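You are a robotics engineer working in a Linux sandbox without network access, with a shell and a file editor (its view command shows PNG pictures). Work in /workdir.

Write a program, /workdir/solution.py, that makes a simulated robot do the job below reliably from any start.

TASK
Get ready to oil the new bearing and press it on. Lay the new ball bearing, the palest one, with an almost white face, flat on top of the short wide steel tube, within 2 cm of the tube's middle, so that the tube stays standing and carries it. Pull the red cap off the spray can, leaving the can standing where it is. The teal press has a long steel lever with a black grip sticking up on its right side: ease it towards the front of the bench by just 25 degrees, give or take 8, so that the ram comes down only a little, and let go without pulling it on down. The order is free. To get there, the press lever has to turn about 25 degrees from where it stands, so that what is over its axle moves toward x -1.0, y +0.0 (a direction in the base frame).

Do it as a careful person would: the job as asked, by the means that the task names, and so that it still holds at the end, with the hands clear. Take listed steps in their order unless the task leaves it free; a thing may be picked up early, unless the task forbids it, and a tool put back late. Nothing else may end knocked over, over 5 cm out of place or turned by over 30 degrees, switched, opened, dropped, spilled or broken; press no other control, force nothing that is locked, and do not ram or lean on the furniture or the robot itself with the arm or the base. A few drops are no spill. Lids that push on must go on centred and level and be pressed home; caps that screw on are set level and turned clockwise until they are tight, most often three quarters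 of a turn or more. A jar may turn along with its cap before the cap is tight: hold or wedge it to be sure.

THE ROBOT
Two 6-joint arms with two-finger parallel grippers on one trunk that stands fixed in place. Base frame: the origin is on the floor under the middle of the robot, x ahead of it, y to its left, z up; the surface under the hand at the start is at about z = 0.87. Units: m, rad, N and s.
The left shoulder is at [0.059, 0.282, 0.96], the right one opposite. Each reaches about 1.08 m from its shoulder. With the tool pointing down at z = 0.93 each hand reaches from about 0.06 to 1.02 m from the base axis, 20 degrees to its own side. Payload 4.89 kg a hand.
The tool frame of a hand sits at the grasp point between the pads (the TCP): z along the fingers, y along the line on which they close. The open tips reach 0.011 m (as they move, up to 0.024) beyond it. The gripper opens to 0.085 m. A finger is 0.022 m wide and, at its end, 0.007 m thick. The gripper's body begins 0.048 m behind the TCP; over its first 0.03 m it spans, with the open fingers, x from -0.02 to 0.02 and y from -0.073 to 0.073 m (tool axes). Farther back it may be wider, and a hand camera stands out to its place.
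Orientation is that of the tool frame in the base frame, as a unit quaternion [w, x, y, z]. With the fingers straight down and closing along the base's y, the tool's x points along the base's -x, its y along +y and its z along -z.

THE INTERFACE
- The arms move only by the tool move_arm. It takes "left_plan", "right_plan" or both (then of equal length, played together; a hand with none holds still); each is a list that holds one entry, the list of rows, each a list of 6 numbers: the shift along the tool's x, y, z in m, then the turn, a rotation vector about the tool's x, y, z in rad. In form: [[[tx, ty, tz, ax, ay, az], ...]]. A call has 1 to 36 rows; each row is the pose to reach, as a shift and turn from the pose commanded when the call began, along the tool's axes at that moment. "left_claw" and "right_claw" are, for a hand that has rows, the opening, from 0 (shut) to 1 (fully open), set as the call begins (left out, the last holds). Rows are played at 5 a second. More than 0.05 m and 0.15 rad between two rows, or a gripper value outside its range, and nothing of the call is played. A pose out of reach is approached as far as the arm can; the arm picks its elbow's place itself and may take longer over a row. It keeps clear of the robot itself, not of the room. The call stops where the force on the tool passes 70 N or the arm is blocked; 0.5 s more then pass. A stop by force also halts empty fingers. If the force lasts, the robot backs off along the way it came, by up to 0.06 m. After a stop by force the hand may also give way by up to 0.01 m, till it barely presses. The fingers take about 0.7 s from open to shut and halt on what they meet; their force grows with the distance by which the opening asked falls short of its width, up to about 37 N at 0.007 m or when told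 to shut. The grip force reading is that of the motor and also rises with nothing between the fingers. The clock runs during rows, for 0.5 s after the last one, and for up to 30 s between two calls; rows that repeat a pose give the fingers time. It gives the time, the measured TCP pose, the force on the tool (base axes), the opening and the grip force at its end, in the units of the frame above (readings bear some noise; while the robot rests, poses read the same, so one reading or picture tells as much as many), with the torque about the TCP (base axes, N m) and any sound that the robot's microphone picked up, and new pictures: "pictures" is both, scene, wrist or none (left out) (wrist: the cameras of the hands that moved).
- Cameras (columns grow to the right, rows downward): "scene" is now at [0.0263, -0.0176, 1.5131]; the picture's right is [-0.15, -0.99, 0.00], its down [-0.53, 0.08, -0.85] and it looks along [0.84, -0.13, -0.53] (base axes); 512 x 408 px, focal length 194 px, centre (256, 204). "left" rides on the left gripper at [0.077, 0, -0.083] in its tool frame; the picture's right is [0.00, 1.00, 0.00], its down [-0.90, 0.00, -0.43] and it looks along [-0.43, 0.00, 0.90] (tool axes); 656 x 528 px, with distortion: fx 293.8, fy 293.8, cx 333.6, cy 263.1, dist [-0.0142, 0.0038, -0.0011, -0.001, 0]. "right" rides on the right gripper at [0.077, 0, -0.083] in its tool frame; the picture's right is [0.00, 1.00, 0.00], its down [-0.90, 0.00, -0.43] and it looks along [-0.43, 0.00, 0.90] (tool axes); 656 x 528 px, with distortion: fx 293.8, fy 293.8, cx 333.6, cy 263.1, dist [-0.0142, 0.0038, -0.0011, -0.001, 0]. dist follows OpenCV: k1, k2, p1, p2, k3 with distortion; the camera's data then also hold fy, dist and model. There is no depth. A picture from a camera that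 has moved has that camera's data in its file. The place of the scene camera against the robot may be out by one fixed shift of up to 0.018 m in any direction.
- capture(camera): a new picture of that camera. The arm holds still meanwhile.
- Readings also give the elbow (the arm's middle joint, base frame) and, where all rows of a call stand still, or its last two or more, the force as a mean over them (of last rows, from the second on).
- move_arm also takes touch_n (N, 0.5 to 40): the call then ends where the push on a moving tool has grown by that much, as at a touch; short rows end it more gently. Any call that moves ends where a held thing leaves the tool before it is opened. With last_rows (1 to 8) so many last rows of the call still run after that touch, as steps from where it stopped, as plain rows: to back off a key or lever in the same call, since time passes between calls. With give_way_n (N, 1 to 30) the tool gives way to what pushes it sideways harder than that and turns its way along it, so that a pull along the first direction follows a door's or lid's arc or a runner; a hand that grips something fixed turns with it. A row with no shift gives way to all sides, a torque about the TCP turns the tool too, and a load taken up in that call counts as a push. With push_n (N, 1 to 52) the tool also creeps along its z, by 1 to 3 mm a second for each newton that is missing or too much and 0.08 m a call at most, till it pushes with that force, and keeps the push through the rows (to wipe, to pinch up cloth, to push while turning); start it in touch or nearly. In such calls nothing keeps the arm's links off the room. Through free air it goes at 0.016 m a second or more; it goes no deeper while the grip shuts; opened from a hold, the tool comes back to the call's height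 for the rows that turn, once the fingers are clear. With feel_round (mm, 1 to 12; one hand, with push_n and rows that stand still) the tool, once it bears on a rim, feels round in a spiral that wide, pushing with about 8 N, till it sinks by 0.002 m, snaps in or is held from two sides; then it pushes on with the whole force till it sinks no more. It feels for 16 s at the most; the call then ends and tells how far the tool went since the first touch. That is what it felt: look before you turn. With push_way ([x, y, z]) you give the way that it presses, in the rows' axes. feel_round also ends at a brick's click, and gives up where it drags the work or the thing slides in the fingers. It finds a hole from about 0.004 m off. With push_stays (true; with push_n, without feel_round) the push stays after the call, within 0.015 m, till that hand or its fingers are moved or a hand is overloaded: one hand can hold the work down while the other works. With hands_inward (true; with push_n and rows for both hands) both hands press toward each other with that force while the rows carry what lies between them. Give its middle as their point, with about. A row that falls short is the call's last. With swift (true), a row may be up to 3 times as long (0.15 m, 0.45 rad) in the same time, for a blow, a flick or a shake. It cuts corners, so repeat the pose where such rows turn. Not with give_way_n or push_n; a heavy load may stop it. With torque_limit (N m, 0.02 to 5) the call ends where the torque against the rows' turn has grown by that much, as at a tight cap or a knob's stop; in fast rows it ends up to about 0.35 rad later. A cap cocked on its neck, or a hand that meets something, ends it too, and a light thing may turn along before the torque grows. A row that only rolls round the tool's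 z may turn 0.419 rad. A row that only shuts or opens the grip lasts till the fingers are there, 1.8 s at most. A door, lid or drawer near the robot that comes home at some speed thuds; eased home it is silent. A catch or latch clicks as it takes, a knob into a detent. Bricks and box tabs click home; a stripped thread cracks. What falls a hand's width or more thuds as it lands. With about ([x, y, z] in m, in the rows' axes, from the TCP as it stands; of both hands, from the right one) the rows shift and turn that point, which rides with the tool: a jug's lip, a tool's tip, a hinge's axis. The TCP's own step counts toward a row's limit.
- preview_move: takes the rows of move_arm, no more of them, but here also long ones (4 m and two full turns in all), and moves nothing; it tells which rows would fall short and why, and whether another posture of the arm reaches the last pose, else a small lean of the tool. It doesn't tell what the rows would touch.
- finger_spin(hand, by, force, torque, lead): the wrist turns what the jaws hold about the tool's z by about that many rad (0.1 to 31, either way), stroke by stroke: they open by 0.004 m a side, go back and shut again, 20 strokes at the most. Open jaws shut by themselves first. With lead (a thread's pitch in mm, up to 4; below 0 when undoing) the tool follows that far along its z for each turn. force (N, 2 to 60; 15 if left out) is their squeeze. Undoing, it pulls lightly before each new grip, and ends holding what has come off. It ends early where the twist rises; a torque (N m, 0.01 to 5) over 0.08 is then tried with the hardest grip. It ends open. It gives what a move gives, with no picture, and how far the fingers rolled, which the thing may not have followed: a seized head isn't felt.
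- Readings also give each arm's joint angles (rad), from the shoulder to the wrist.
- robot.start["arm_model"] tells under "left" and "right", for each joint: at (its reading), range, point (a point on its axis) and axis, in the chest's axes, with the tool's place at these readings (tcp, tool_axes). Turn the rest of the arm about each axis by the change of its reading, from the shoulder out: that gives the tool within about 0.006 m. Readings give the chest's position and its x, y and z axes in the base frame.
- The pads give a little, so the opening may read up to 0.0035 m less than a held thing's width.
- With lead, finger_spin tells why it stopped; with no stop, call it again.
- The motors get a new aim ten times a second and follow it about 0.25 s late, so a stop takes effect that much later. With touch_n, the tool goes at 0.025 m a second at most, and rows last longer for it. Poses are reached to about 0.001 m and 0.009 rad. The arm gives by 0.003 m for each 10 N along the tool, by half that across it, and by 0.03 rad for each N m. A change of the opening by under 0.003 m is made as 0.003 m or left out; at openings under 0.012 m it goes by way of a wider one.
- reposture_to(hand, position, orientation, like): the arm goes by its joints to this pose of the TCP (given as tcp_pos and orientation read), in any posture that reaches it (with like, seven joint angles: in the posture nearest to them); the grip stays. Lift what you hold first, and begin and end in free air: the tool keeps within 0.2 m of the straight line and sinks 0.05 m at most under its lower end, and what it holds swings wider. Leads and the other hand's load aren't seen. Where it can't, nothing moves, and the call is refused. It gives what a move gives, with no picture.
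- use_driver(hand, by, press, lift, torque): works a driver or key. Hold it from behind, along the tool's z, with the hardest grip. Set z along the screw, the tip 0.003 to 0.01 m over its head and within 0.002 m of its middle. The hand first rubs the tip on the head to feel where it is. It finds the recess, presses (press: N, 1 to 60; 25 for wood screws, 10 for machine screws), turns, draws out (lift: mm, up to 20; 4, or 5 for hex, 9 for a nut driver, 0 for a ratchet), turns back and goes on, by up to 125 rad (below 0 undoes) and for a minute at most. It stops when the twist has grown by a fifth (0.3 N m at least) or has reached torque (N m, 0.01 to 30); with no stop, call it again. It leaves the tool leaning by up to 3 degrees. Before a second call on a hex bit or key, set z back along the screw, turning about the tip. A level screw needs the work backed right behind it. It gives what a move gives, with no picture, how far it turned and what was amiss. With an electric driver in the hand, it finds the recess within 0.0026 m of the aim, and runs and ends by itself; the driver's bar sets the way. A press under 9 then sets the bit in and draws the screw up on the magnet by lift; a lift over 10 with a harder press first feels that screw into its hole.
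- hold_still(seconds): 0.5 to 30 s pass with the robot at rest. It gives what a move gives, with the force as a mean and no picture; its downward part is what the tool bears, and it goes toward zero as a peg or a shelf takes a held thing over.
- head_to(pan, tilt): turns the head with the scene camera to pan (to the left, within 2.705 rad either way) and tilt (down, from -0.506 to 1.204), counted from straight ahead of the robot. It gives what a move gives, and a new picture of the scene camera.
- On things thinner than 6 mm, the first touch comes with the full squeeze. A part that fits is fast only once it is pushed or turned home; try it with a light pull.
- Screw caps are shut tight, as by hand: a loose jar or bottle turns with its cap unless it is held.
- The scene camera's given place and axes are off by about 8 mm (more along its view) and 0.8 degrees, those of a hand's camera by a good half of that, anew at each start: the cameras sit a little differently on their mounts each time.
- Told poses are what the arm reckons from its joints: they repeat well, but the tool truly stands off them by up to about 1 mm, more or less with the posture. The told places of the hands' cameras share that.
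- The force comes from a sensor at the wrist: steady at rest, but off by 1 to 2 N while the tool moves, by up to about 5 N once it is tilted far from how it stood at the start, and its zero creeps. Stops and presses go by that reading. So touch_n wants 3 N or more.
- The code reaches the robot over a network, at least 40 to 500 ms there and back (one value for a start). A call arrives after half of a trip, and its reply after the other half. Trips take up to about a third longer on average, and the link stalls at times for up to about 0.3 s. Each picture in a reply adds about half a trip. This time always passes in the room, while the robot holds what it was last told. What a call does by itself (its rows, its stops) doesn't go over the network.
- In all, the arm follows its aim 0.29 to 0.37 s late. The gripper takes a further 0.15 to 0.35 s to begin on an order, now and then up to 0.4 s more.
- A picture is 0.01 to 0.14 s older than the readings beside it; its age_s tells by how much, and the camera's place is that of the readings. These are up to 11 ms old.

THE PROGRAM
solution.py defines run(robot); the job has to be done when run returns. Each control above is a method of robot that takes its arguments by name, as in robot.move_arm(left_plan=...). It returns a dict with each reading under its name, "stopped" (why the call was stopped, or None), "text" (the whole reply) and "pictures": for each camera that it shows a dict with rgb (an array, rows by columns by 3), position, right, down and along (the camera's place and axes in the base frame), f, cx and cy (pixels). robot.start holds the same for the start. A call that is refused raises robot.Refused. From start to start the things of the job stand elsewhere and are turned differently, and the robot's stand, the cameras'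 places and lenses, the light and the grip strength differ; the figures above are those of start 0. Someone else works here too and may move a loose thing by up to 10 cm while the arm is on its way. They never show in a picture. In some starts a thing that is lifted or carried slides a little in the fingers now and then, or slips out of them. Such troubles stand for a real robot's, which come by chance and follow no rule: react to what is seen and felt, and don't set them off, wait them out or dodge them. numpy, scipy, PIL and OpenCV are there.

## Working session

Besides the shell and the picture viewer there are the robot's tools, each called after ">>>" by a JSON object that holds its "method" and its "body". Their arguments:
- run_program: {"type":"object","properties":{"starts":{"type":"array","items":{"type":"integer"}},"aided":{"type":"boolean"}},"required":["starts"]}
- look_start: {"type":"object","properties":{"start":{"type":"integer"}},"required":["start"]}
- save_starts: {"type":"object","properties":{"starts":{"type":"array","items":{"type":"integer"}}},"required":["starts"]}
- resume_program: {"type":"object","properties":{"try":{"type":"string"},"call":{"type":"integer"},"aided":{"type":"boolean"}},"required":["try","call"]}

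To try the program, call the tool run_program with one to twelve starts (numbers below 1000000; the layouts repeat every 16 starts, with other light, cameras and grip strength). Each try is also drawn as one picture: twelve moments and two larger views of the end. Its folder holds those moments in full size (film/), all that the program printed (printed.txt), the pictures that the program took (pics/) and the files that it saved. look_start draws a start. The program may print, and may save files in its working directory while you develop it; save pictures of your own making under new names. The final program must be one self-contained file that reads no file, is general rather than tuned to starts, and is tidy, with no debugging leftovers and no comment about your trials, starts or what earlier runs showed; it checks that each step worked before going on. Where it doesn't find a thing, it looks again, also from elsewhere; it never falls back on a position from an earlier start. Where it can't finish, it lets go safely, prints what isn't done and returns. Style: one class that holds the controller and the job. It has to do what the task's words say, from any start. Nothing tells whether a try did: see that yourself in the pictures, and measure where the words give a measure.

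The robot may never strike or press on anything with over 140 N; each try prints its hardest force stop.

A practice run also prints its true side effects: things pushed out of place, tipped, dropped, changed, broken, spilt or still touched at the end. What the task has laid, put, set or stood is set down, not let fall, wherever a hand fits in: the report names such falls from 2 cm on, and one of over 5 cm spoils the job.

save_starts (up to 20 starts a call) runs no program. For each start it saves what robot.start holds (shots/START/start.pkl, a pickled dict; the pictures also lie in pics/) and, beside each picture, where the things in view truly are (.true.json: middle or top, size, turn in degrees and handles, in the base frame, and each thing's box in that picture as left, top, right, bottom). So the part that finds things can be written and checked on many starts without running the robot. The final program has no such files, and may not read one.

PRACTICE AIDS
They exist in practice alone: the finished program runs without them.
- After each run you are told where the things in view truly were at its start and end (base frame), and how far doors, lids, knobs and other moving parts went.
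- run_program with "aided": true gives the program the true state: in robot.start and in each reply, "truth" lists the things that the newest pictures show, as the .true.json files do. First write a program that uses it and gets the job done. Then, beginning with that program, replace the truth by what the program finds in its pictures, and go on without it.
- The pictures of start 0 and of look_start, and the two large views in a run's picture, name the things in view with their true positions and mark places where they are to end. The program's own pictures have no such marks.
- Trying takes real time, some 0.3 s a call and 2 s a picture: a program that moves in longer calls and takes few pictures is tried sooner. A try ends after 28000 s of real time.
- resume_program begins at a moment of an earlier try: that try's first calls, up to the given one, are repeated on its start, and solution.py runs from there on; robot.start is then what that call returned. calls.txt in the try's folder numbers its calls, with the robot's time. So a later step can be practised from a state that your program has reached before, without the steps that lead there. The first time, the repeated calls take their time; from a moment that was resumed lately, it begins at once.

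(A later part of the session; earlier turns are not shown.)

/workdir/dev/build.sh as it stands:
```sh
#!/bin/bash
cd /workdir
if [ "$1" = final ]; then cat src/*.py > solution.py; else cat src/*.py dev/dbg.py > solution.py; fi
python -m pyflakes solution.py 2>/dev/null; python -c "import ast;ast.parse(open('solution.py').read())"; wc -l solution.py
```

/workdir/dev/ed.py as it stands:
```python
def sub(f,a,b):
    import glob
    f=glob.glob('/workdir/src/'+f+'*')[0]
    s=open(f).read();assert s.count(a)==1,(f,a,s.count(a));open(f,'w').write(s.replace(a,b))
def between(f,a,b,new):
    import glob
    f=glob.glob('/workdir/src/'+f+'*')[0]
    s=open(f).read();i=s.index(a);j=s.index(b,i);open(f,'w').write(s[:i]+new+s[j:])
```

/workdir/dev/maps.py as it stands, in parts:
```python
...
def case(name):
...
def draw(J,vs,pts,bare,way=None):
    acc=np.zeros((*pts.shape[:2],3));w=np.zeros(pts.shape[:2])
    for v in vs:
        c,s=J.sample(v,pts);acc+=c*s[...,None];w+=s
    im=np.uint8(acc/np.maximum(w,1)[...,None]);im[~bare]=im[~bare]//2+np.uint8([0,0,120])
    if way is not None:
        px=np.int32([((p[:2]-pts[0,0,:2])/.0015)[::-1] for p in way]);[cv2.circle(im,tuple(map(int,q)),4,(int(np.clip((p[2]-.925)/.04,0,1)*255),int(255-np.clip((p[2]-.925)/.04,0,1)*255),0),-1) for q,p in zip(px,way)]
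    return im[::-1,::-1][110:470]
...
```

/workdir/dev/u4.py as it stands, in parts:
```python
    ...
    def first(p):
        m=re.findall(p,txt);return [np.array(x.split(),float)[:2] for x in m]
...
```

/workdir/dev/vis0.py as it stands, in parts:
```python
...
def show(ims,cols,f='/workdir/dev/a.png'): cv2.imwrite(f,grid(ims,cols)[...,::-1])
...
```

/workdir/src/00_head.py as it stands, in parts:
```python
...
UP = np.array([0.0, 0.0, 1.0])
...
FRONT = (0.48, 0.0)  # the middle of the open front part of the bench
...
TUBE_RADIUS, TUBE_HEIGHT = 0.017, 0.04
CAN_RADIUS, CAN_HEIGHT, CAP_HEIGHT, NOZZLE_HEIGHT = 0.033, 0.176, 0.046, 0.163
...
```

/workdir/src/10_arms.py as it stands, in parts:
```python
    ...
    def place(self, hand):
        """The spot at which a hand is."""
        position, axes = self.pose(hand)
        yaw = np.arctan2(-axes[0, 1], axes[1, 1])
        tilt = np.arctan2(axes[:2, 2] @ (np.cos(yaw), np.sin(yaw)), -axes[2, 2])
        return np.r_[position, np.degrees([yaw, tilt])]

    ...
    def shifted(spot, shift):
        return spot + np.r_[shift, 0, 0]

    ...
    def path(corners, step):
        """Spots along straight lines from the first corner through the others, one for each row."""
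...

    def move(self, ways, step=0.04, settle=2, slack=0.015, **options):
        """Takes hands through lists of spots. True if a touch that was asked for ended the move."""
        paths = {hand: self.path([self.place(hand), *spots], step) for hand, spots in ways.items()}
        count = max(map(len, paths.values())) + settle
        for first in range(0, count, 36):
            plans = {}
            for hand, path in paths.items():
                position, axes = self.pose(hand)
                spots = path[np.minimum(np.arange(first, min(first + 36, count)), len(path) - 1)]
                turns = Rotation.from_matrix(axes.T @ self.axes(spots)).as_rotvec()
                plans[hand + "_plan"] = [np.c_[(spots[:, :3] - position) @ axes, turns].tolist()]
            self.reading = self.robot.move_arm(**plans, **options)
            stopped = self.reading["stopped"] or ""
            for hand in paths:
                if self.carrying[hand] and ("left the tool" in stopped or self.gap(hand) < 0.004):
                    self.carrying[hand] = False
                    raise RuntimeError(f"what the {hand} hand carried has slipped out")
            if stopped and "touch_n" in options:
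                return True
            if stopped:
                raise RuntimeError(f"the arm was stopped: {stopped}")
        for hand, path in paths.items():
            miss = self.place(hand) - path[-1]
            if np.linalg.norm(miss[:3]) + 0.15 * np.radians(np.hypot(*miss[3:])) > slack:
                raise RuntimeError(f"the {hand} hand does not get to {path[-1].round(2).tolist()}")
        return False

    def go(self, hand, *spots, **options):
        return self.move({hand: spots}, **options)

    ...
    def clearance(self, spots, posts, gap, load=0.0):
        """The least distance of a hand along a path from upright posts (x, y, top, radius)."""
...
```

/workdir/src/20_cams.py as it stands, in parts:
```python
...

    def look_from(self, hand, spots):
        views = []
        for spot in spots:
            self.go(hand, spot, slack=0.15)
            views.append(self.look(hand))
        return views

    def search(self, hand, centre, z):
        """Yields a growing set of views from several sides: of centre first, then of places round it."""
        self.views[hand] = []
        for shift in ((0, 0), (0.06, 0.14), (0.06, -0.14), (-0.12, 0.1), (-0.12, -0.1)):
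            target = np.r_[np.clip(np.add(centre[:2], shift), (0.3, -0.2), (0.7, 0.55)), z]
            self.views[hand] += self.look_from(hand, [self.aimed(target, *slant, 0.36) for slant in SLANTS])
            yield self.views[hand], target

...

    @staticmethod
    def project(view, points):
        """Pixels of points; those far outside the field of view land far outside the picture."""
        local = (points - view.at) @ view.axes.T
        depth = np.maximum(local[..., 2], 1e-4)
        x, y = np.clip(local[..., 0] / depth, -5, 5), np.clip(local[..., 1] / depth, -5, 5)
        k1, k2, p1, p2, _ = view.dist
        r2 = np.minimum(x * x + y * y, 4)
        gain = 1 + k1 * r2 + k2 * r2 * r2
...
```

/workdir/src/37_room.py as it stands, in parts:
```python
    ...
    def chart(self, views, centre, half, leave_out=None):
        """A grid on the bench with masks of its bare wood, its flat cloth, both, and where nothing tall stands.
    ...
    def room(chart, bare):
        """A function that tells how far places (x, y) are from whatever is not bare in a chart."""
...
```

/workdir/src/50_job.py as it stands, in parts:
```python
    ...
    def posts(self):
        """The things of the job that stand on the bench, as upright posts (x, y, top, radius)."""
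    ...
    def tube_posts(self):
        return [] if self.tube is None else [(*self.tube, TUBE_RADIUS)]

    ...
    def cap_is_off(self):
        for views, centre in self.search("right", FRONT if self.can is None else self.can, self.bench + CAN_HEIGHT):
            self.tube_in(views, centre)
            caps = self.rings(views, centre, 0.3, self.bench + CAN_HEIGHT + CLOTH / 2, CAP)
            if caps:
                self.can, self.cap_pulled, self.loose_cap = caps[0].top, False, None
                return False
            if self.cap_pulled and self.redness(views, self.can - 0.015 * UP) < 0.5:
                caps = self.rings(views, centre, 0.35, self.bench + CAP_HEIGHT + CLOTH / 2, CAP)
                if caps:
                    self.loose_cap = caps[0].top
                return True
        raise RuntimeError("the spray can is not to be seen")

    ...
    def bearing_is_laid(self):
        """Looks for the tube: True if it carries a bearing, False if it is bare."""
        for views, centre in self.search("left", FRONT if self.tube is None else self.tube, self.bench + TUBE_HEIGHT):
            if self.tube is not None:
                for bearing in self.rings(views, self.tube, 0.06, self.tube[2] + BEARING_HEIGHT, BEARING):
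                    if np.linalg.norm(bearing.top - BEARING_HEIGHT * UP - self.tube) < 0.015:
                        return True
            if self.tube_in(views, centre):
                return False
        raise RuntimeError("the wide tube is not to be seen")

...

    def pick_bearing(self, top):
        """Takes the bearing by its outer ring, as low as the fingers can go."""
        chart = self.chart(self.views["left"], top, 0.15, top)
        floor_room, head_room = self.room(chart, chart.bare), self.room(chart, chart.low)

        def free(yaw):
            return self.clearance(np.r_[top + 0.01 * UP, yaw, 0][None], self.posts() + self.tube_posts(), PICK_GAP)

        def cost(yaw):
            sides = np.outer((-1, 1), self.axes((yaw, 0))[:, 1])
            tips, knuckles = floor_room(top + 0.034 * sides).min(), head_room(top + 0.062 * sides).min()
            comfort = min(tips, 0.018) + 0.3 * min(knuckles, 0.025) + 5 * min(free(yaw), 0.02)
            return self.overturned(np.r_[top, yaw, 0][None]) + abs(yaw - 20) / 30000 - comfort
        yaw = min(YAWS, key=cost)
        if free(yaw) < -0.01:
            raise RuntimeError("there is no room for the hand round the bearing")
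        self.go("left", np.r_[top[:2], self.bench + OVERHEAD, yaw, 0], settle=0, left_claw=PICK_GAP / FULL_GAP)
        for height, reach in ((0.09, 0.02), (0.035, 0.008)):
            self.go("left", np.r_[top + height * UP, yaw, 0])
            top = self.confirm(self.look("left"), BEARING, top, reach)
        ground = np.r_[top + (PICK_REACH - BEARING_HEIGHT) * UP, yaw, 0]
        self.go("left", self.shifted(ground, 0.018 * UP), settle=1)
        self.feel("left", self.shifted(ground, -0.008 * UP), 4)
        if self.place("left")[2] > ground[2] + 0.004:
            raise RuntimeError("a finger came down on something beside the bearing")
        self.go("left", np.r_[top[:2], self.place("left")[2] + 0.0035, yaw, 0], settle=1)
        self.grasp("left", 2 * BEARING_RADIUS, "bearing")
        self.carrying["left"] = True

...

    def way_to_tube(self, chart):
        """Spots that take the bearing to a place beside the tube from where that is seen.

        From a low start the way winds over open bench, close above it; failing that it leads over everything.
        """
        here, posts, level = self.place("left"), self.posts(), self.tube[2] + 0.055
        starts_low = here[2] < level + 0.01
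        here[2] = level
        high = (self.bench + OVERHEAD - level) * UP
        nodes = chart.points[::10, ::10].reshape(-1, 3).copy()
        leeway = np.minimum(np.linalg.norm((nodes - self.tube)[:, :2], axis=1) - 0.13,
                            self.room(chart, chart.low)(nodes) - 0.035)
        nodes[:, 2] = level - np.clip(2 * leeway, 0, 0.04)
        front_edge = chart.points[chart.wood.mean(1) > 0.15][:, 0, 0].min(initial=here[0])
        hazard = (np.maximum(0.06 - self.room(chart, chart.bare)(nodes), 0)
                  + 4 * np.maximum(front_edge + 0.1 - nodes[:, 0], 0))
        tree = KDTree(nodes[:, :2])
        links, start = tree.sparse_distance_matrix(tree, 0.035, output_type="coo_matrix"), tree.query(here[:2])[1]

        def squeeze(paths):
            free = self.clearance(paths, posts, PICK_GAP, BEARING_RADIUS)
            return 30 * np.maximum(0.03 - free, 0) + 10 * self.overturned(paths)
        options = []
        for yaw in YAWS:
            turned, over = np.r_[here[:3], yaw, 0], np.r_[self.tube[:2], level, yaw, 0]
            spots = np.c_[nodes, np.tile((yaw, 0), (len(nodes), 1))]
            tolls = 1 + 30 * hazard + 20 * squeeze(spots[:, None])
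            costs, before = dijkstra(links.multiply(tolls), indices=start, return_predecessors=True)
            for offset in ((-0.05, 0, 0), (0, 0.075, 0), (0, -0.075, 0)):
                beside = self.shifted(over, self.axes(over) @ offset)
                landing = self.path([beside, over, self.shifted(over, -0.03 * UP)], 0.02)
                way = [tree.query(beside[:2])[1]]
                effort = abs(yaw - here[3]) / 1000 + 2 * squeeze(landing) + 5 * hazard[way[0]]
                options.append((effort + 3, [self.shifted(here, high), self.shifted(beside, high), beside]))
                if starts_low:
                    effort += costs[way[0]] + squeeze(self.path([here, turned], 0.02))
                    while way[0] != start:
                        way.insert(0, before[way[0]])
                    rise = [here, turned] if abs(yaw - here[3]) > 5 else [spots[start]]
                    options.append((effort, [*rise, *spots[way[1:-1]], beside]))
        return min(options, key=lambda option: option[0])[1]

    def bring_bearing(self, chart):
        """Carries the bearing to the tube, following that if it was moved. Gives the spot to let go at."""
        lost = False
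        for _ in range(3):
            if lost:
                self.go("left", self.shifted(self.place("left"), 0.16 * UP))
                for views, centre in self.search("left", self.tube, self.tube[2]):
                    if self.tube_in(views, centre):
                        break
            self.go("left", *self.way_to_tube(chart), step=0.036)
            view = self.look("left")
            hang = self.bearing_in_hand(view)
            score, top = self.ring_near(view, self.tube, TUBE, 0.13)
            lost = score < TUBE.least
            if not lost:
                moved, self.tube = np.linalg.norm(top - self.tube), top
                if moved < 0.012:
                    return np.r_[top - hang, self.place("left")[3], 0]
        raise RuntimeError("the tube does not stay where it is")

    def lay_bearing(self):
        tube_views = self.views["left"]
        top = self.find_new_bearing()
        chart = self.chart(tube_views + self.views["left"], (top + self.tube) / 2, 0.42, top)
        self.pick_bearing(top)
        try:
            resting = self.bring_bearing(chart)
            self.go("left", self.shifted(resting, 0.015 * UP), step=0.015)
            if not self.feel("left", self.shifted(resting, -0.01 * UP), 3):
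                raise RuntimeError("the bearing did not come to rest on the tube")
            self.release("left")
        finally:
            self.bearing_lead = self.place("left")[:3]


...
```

```bash
cd /workdir && cat dev/ed.py && cat dev/u8.py && python - <<'E'
import sys; sys.path.insert(0,'dev')
from ed import *
sub('20','''    def look_from(self, hand, spots):
        views = []
        for spot in spots:
            self.go(hand, spot, slack=0.15)''','''    def look_from(self, hand, spots):
        """Views from some spots, or from as near to them as the arm gets."""
        views = []
        for spot in spots:
            self.go(hand, spot, slack=np.inf)''')
sub('50','self.search("right", FRONT if self.can is None else self.can, self.bench + CAN_HEIGHT)','self.search("right", FRONT, self.bench + CAN_HEIGHT)')
sub('50','- self.tube) < 0.015:','- self.tube) < TUBE_RADIUS + 0.004:')
sub('50','''    def pick_bearing(self, top):
        """Takes the bearing by its outer ring, as low as the fingers can go."""''','''    def pick_bearing(self, top, handy_yaw):
        """Takes the bearing by its outer ring, as low as the fingers can go."""''')
sub('50','abs(yaw - 20) / 30000','abs(yaw - handy_yaw) / 30000')
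sub('50','''    def way_to_tube(self, chart):
        """Spots that take the bearing to a place beside the tube from where that is seen.
''','''    def way_to_tube(self, start, chart):
        """Spots that take the bearing from a spot to a place beside the tube from where that is seen.
''')
sub('50','''        here, posts, level = self.place("left"), self.posts(), self.tube[2] + 0.055
        starts_low = here[2] < level + 0.01
        here[2] = level
''','''        posts, level = self.posts(), self.tube[2] + 0.055
        here = np.r_[start[:2], level, start[3:]]
''')
sub('50','links, start = tree.sparse','links, first = tree.sparse')
sub('50','indices=start,','indices=first,')
between('50','''                if starts_low:''','''        return min(options''','''                if start[2] < level + 0.01:
                    effort += costs[way[0]] + squeeze(self.path([here, turned], 0.02))
                    while way[0] != first:
                        way.insert(0, before[way[0]])
                    rise = [here, turned] if abs(yaw - here[3]) > 5 else [spots[first]]
                    options.append((effort, [*rise, *self.evened([rise[-1], *spots[way[1:-1]], beside], 0.04)]))
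''')
sub('50','self.go("left", *self.way_to_tube(chart), step=0.036)','self.go("left", *self.way_to_tube(self.place("left"), chart), step=0.042, settle=1)')
sub('50','self.pick_bearing(top)\n','self.pick_bearing(top, self.way_to_tube(np.r_[top, 20, 0], chart)[-1][3])\n')
sub('50','self.shifted(resting, 0.015 * UP), step=0.015)','self.shifted(resting, 0.013 * UP), step=0.02, settle=1)')
sub('10','''    def move(self, ways''','''    @staticmethod
    def evened(corners, step):
        """Spots at even distances of at most a step along a winding way, without its first."""
        run = np.r_[0, np.linalg.norm(np.diff(corners, axis=0)[:, :3], axis=1).cumsum()]
        ticks = np.linspace(0, run[-1], int(run[-1] / step) + 2)[1:]
        return np.transpose([np.interp(ticks, run, values) for values in np.transpose(corners)])

    def move(self, ways''')
E
sed -n '/def way_to_tube/,/def bring_bearing/p' src/50_job.py
```

```text
def sub(f,a,b):
    import glob
    f=glob.glob('/workdir/src/'+f+'*')[0]
    s=open(f).read();assert s.count(a)==1,(f,a,s.count(a));open(f,'w').write(s.replace(a,b))
def between(f,a,b,new):
    import glob
    f=glob.glob('/workdir/src/'+f+'*')[0]
    s=open(f).read();i=s.index(a);j=s.index(b,i);open(f,'w').write(s[:i]+new+s[j:])
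from maps import *
ims=[]
for n in map(int,sys.argv[1:]):
    J,vs,top=case(f'008_start{n}');
    c=J.chart(vs,(top+J.tube)/2,.42,top);t=time.time();J.place=lambda h:np.r_[top[:2],.9,15,0]
    w=J.way_to_tube(c);P=J.path(w,.01)
    print(n,'%.1fs'%(time.time()-t),'yaw',w[-1][3],'clr %.3f'%J.clearance(P,J.posts()+J.tube_posts(),.055,.0175),'edge %.2f'%c.points[c.wood.mean(1)>.15][:,0,0].min(),'minx %.2f'%P[:,0].min(),'rows',len(J.path([J.place(0),*w],.036)))
    ims.append(cv2.resize(draw(J,vs,c.points,J.room(c,c.low)(c.points)>0,w),None,fx=.75,fy=.75))
show(ims,3)
    def way_to_tube(self, start, chart):
        """Spots that take the bearing from a spot to a place beside the tube from where that is seen.

        From a low start the way winds over open bench, close above it; failing that it leads over everything.
        """
        posts, level = self.posts(), self.tube[2] + 0.055
        here = np.r_[start[:2], level, start[3:]]
        high = (self.bench + OVERHEAD - level) * UP
        nodes = chart.points[::10, ::10].reshape(-1, 3).copy()
        leeway = np.minimum(np.linalg.norm((nodes - self.tube)[:, :2], axis=1) - 0.13,
                            self.room(chart, chart.low)(nodes) - 0.035)
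        nodes[:, 2] = level - np.clip(2 * leeway, 0, 0.04)
        front_edge = chart.points[chart.wood.mean(1) > 0.15][:, 0, 0].min(initial=here[0])
        hazard = (np.maximum(0.06 - self.room(chart, chart.bare)(nodes), 0)
                  + 4 * np.maximum(front_edge + 0.1 - nodes[:, 0], 0))
        tree = KDTree(nodes[:, :2])
        links, first = tree.sparse_distance_matrix(tree, 0.035, output_type="coo_matrix"), tree.query(here[:2])[1]

        def squeeze(paths):
            free = self.clearance(paths, posts, PICK_GAP, BEARING_RADIUS)
            return 30 * np.maximum(0.03 - free, 0) + 10 * self.overturned(paths)
        options = []
        for yaw in YAWS:
            turned, over = np.r_[here[:3], yaw, 0], np.r_[self.tube[:2], level, yaw, 0]
            spots = np.c_[nodes, np.tile((yaw, 0), (len(nodes), 1))]
            tolls = 1 + 30 * hazard + 20 * squeeze(spots[:, None])
            costs, before = dijkstra(links.multiply(tolls), indices=first, return_predecessors=True)
            for offset in ((-0.05, 0, 0), (0, 0.075, 0), (0, -0.075, 0)):
                beside = self.shifted(over, self.axes(over) @ offset)
                landing = self.path([beside, over, self.shifted(over, -0.03 * UP)], 0.02)
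                way = [tree.query(beside[:2])[1]]
                effort = abs(yaw - here[3]) / 1000 + 2 * squeeze(landing) + 5 * hazard[way[0]]
                options.append((effort + 3, [self.shifted(here, high), self.shifted(beside, high), beside]))
                if start[2] < level + 0.01:
                    effort += costs[way[0]] + squeeze(self.path([here, turned], 0.02))
                    while way[0] != first:
                        way.insert(0, before[way[0]])
                    rise = [here, turned] if abs(yaw - here[3]) > 5 else [spots[first]]
                    options.append((effort, [*rise, *self.evened([rise[-1], *spots[way[1:-1]], beside], 0.04)]))
        return min(options, key=lambda option: option[0])[1]

    def bring_bearing(self, chart):
```

```bash
cd /workdir && cat dev/maps.py && cat > dev/u8.py <<'E'
from maps import *
ims=[]
for name in sys.argv[1:]:
    J,vs,top=case(name);
    c=J.chart(vs,(top+J.tube)/2,.42,top);t=time.time()
    handy=J.way_to_tube(np.r_[top,20,0],c)[-1][3]
    got=[]
    def go(hand,*spots,**k): got.append(spots[0][3]); raise KeyError
    J.go=go; J.views['left']=vs[-3:]
    try: J.pick_bearing(top,handy)
    except KeyError: pass
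    st=np.r_[top[:2],.9,got[0],0]
    w=J.way_to_tube(st,c);P=J.path([st,*w],.01)
    print(name,'%.1fs'%(time.time()-t),'handy',handy,'pick',got[0],'yaw',w[-1][3],'clr %.3f'%J.clearance(P,J.posts()+J.tube_posts(),.055,.0175),'minx %.2f'%P[:,0].min(),'rows',len(J.path([st,*w],.042)))
    ims.append(cv2.resize(draw(J,vs,c.points,J.room(c,c.low)(c.points)>0,w),None,fx=.75,fy=.75))
show(ims,3)
E
cd dev && python u8.py 010_start65 010_start66 010_start69 010_start72 010_start74 010_start78 008_start51 008_start52 008_start55
```

```text
from off import *
import re,os
def case(name):
    txt=open(f'/workdir/runs/{name}/log.txt').read();J,V=rerun(name)
    txt=txt[:txt.index('way_to_tube')+400]
    A=lambda s:np.array(s.split(),float)
    m=re.findall(r'rings \[\[([^\]]*)\] \[[^\]]*\] 0.3\d+ [\d.]+ tube\] -> \[\[\[([^\]]*)\]',txt)[-1];J.tube=A(m[1]);vs=[V[int(k)] for k in re.findall(r'\d+',m[0])][-3:]
    m=re.findall(r'rings \[\[([^\]]*)\] \[[^\]]*\] 0.2500 [\d.]+ bearing\]',txt)[-1];vs+=[V[int(k)] for k in re.findall(r'\d+',m)][-3:]
    J.can=A(re.findall(r'confirm \[view\d+ cap .*-> \[([^\]]*)\]',txt)[-1]);J.cap_pulled=True
    m=re.findall(r'0.3500 [\d.]+ cap\] -> \[\[\[([^\]]*)\]',txt);J.loose_cap=A(m[-1]) if m else None
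    top=A(re.findall(r'find_new_bearing \[\] -> \[([^\]]*)\]',txt)[0])
    return J,vs,top
def draw(J,vs,pts,bare,way=None):
    acc=np.zeros((*pts.shape[:2],3));w=np.zeros(pts.shape[:2])
    for v in vs:
        c,s=J.sample(v,pts);acc+=c*s[...,None];w+=s
    im=np.uint8(acc/np.maximum(w,1)[...,None]);im[~bare]=im[~bare]//2+np.uint8([0,0,120])
    if way is not None:
        px=np.int32([((p[:2]-pts[0,0,:2])/.0015)[::-1] for p in way]);[cv2.circle(im,tuple(map(int,q)),4,(int(np.clip((p[2]-.925)/.04,0,1)*255),int(255-np.clip((p[2]-.925)/.04,0,1)*255),0),-1) for q,p in zip(px,way)]
    return im[::-1,::-1][110:470]
if __name__=='__main__':
    ims=[]
    for n in (47,50,53,54,56,62):
        J,vs,top=case(f'008_start{n}')
        pts,wood,flat=J.bare_bench(vs,(top+J.tube)/2,.42);room=J.room(pts,wood|flat|(np.linalg.norm((pts-top)[...,:2],axis=2)<.03),.012)
        J.place=lambda h:np.r_[top[:2],.9,15,0]
        t=time.time();ims.append(draw(J,vs,pts,room(pts)>0,J.way_to_tube(room)));print(time.time()-t)
    show(ims,2)
010_start65 0.9s handy 45.0 pick 45.0 yaw 45.0 clr 0.035 minx 0.35 rows 22
010_start66 0.6s handy -45.0 pick -45.0 yaw -45.0 clr 0.035 minx 0.41 rows 13
010_start69 0.6s handy 15.0 pick 15.0 yaw 15.0 clr 0.037 minx 0.42 rows 11
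010_start72 0.7s handy -45.0 pick -45.0 yaw -45.0 clr 0.037 minx 0.44 rows 16
010_start74 0.7s handy 90.0 pick 90.0 yaw 90.0 clr 0.031 minx 0.39 rows 18
010_start78 0.6s handy 60.0 pick 60.0 yaw 60.0 clr 0.031 minx 0.43 rows 23
008_start51 0.6s handy -15.0 pick 0.0 yaw -15.0 clr 0.037 minx 0.30 rows 19
008_start52 0.6s handy -30.0 pick -45.0 yaw -30.0 clr 0.031 minx 0.32 rows 20
008_start55 0.6s handy -45.0 pick -45.0 yaw -45.0 clr 0.037 minx 0.30 rows 16
```

View /workdir/dev/a.png

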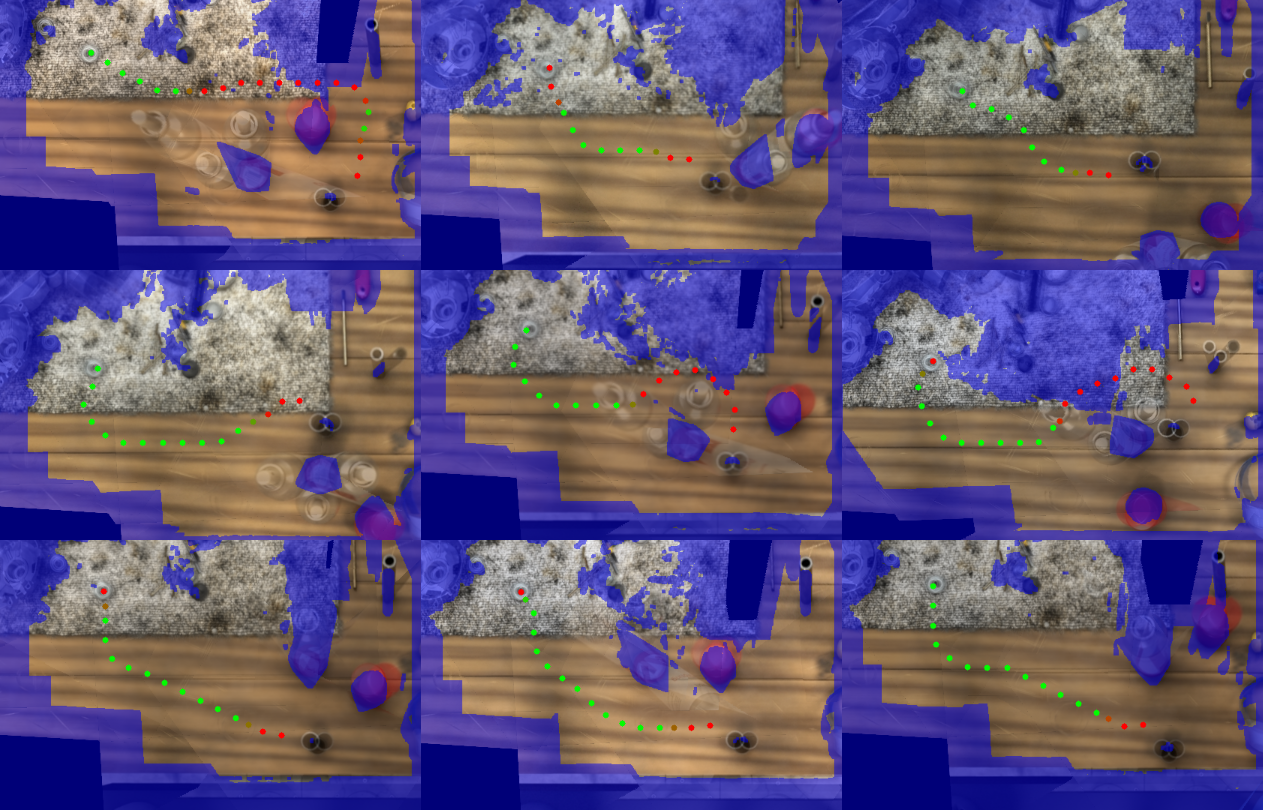

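```bash
cd /workdir && dev/build.sh
```

```text
988 solution.py
```

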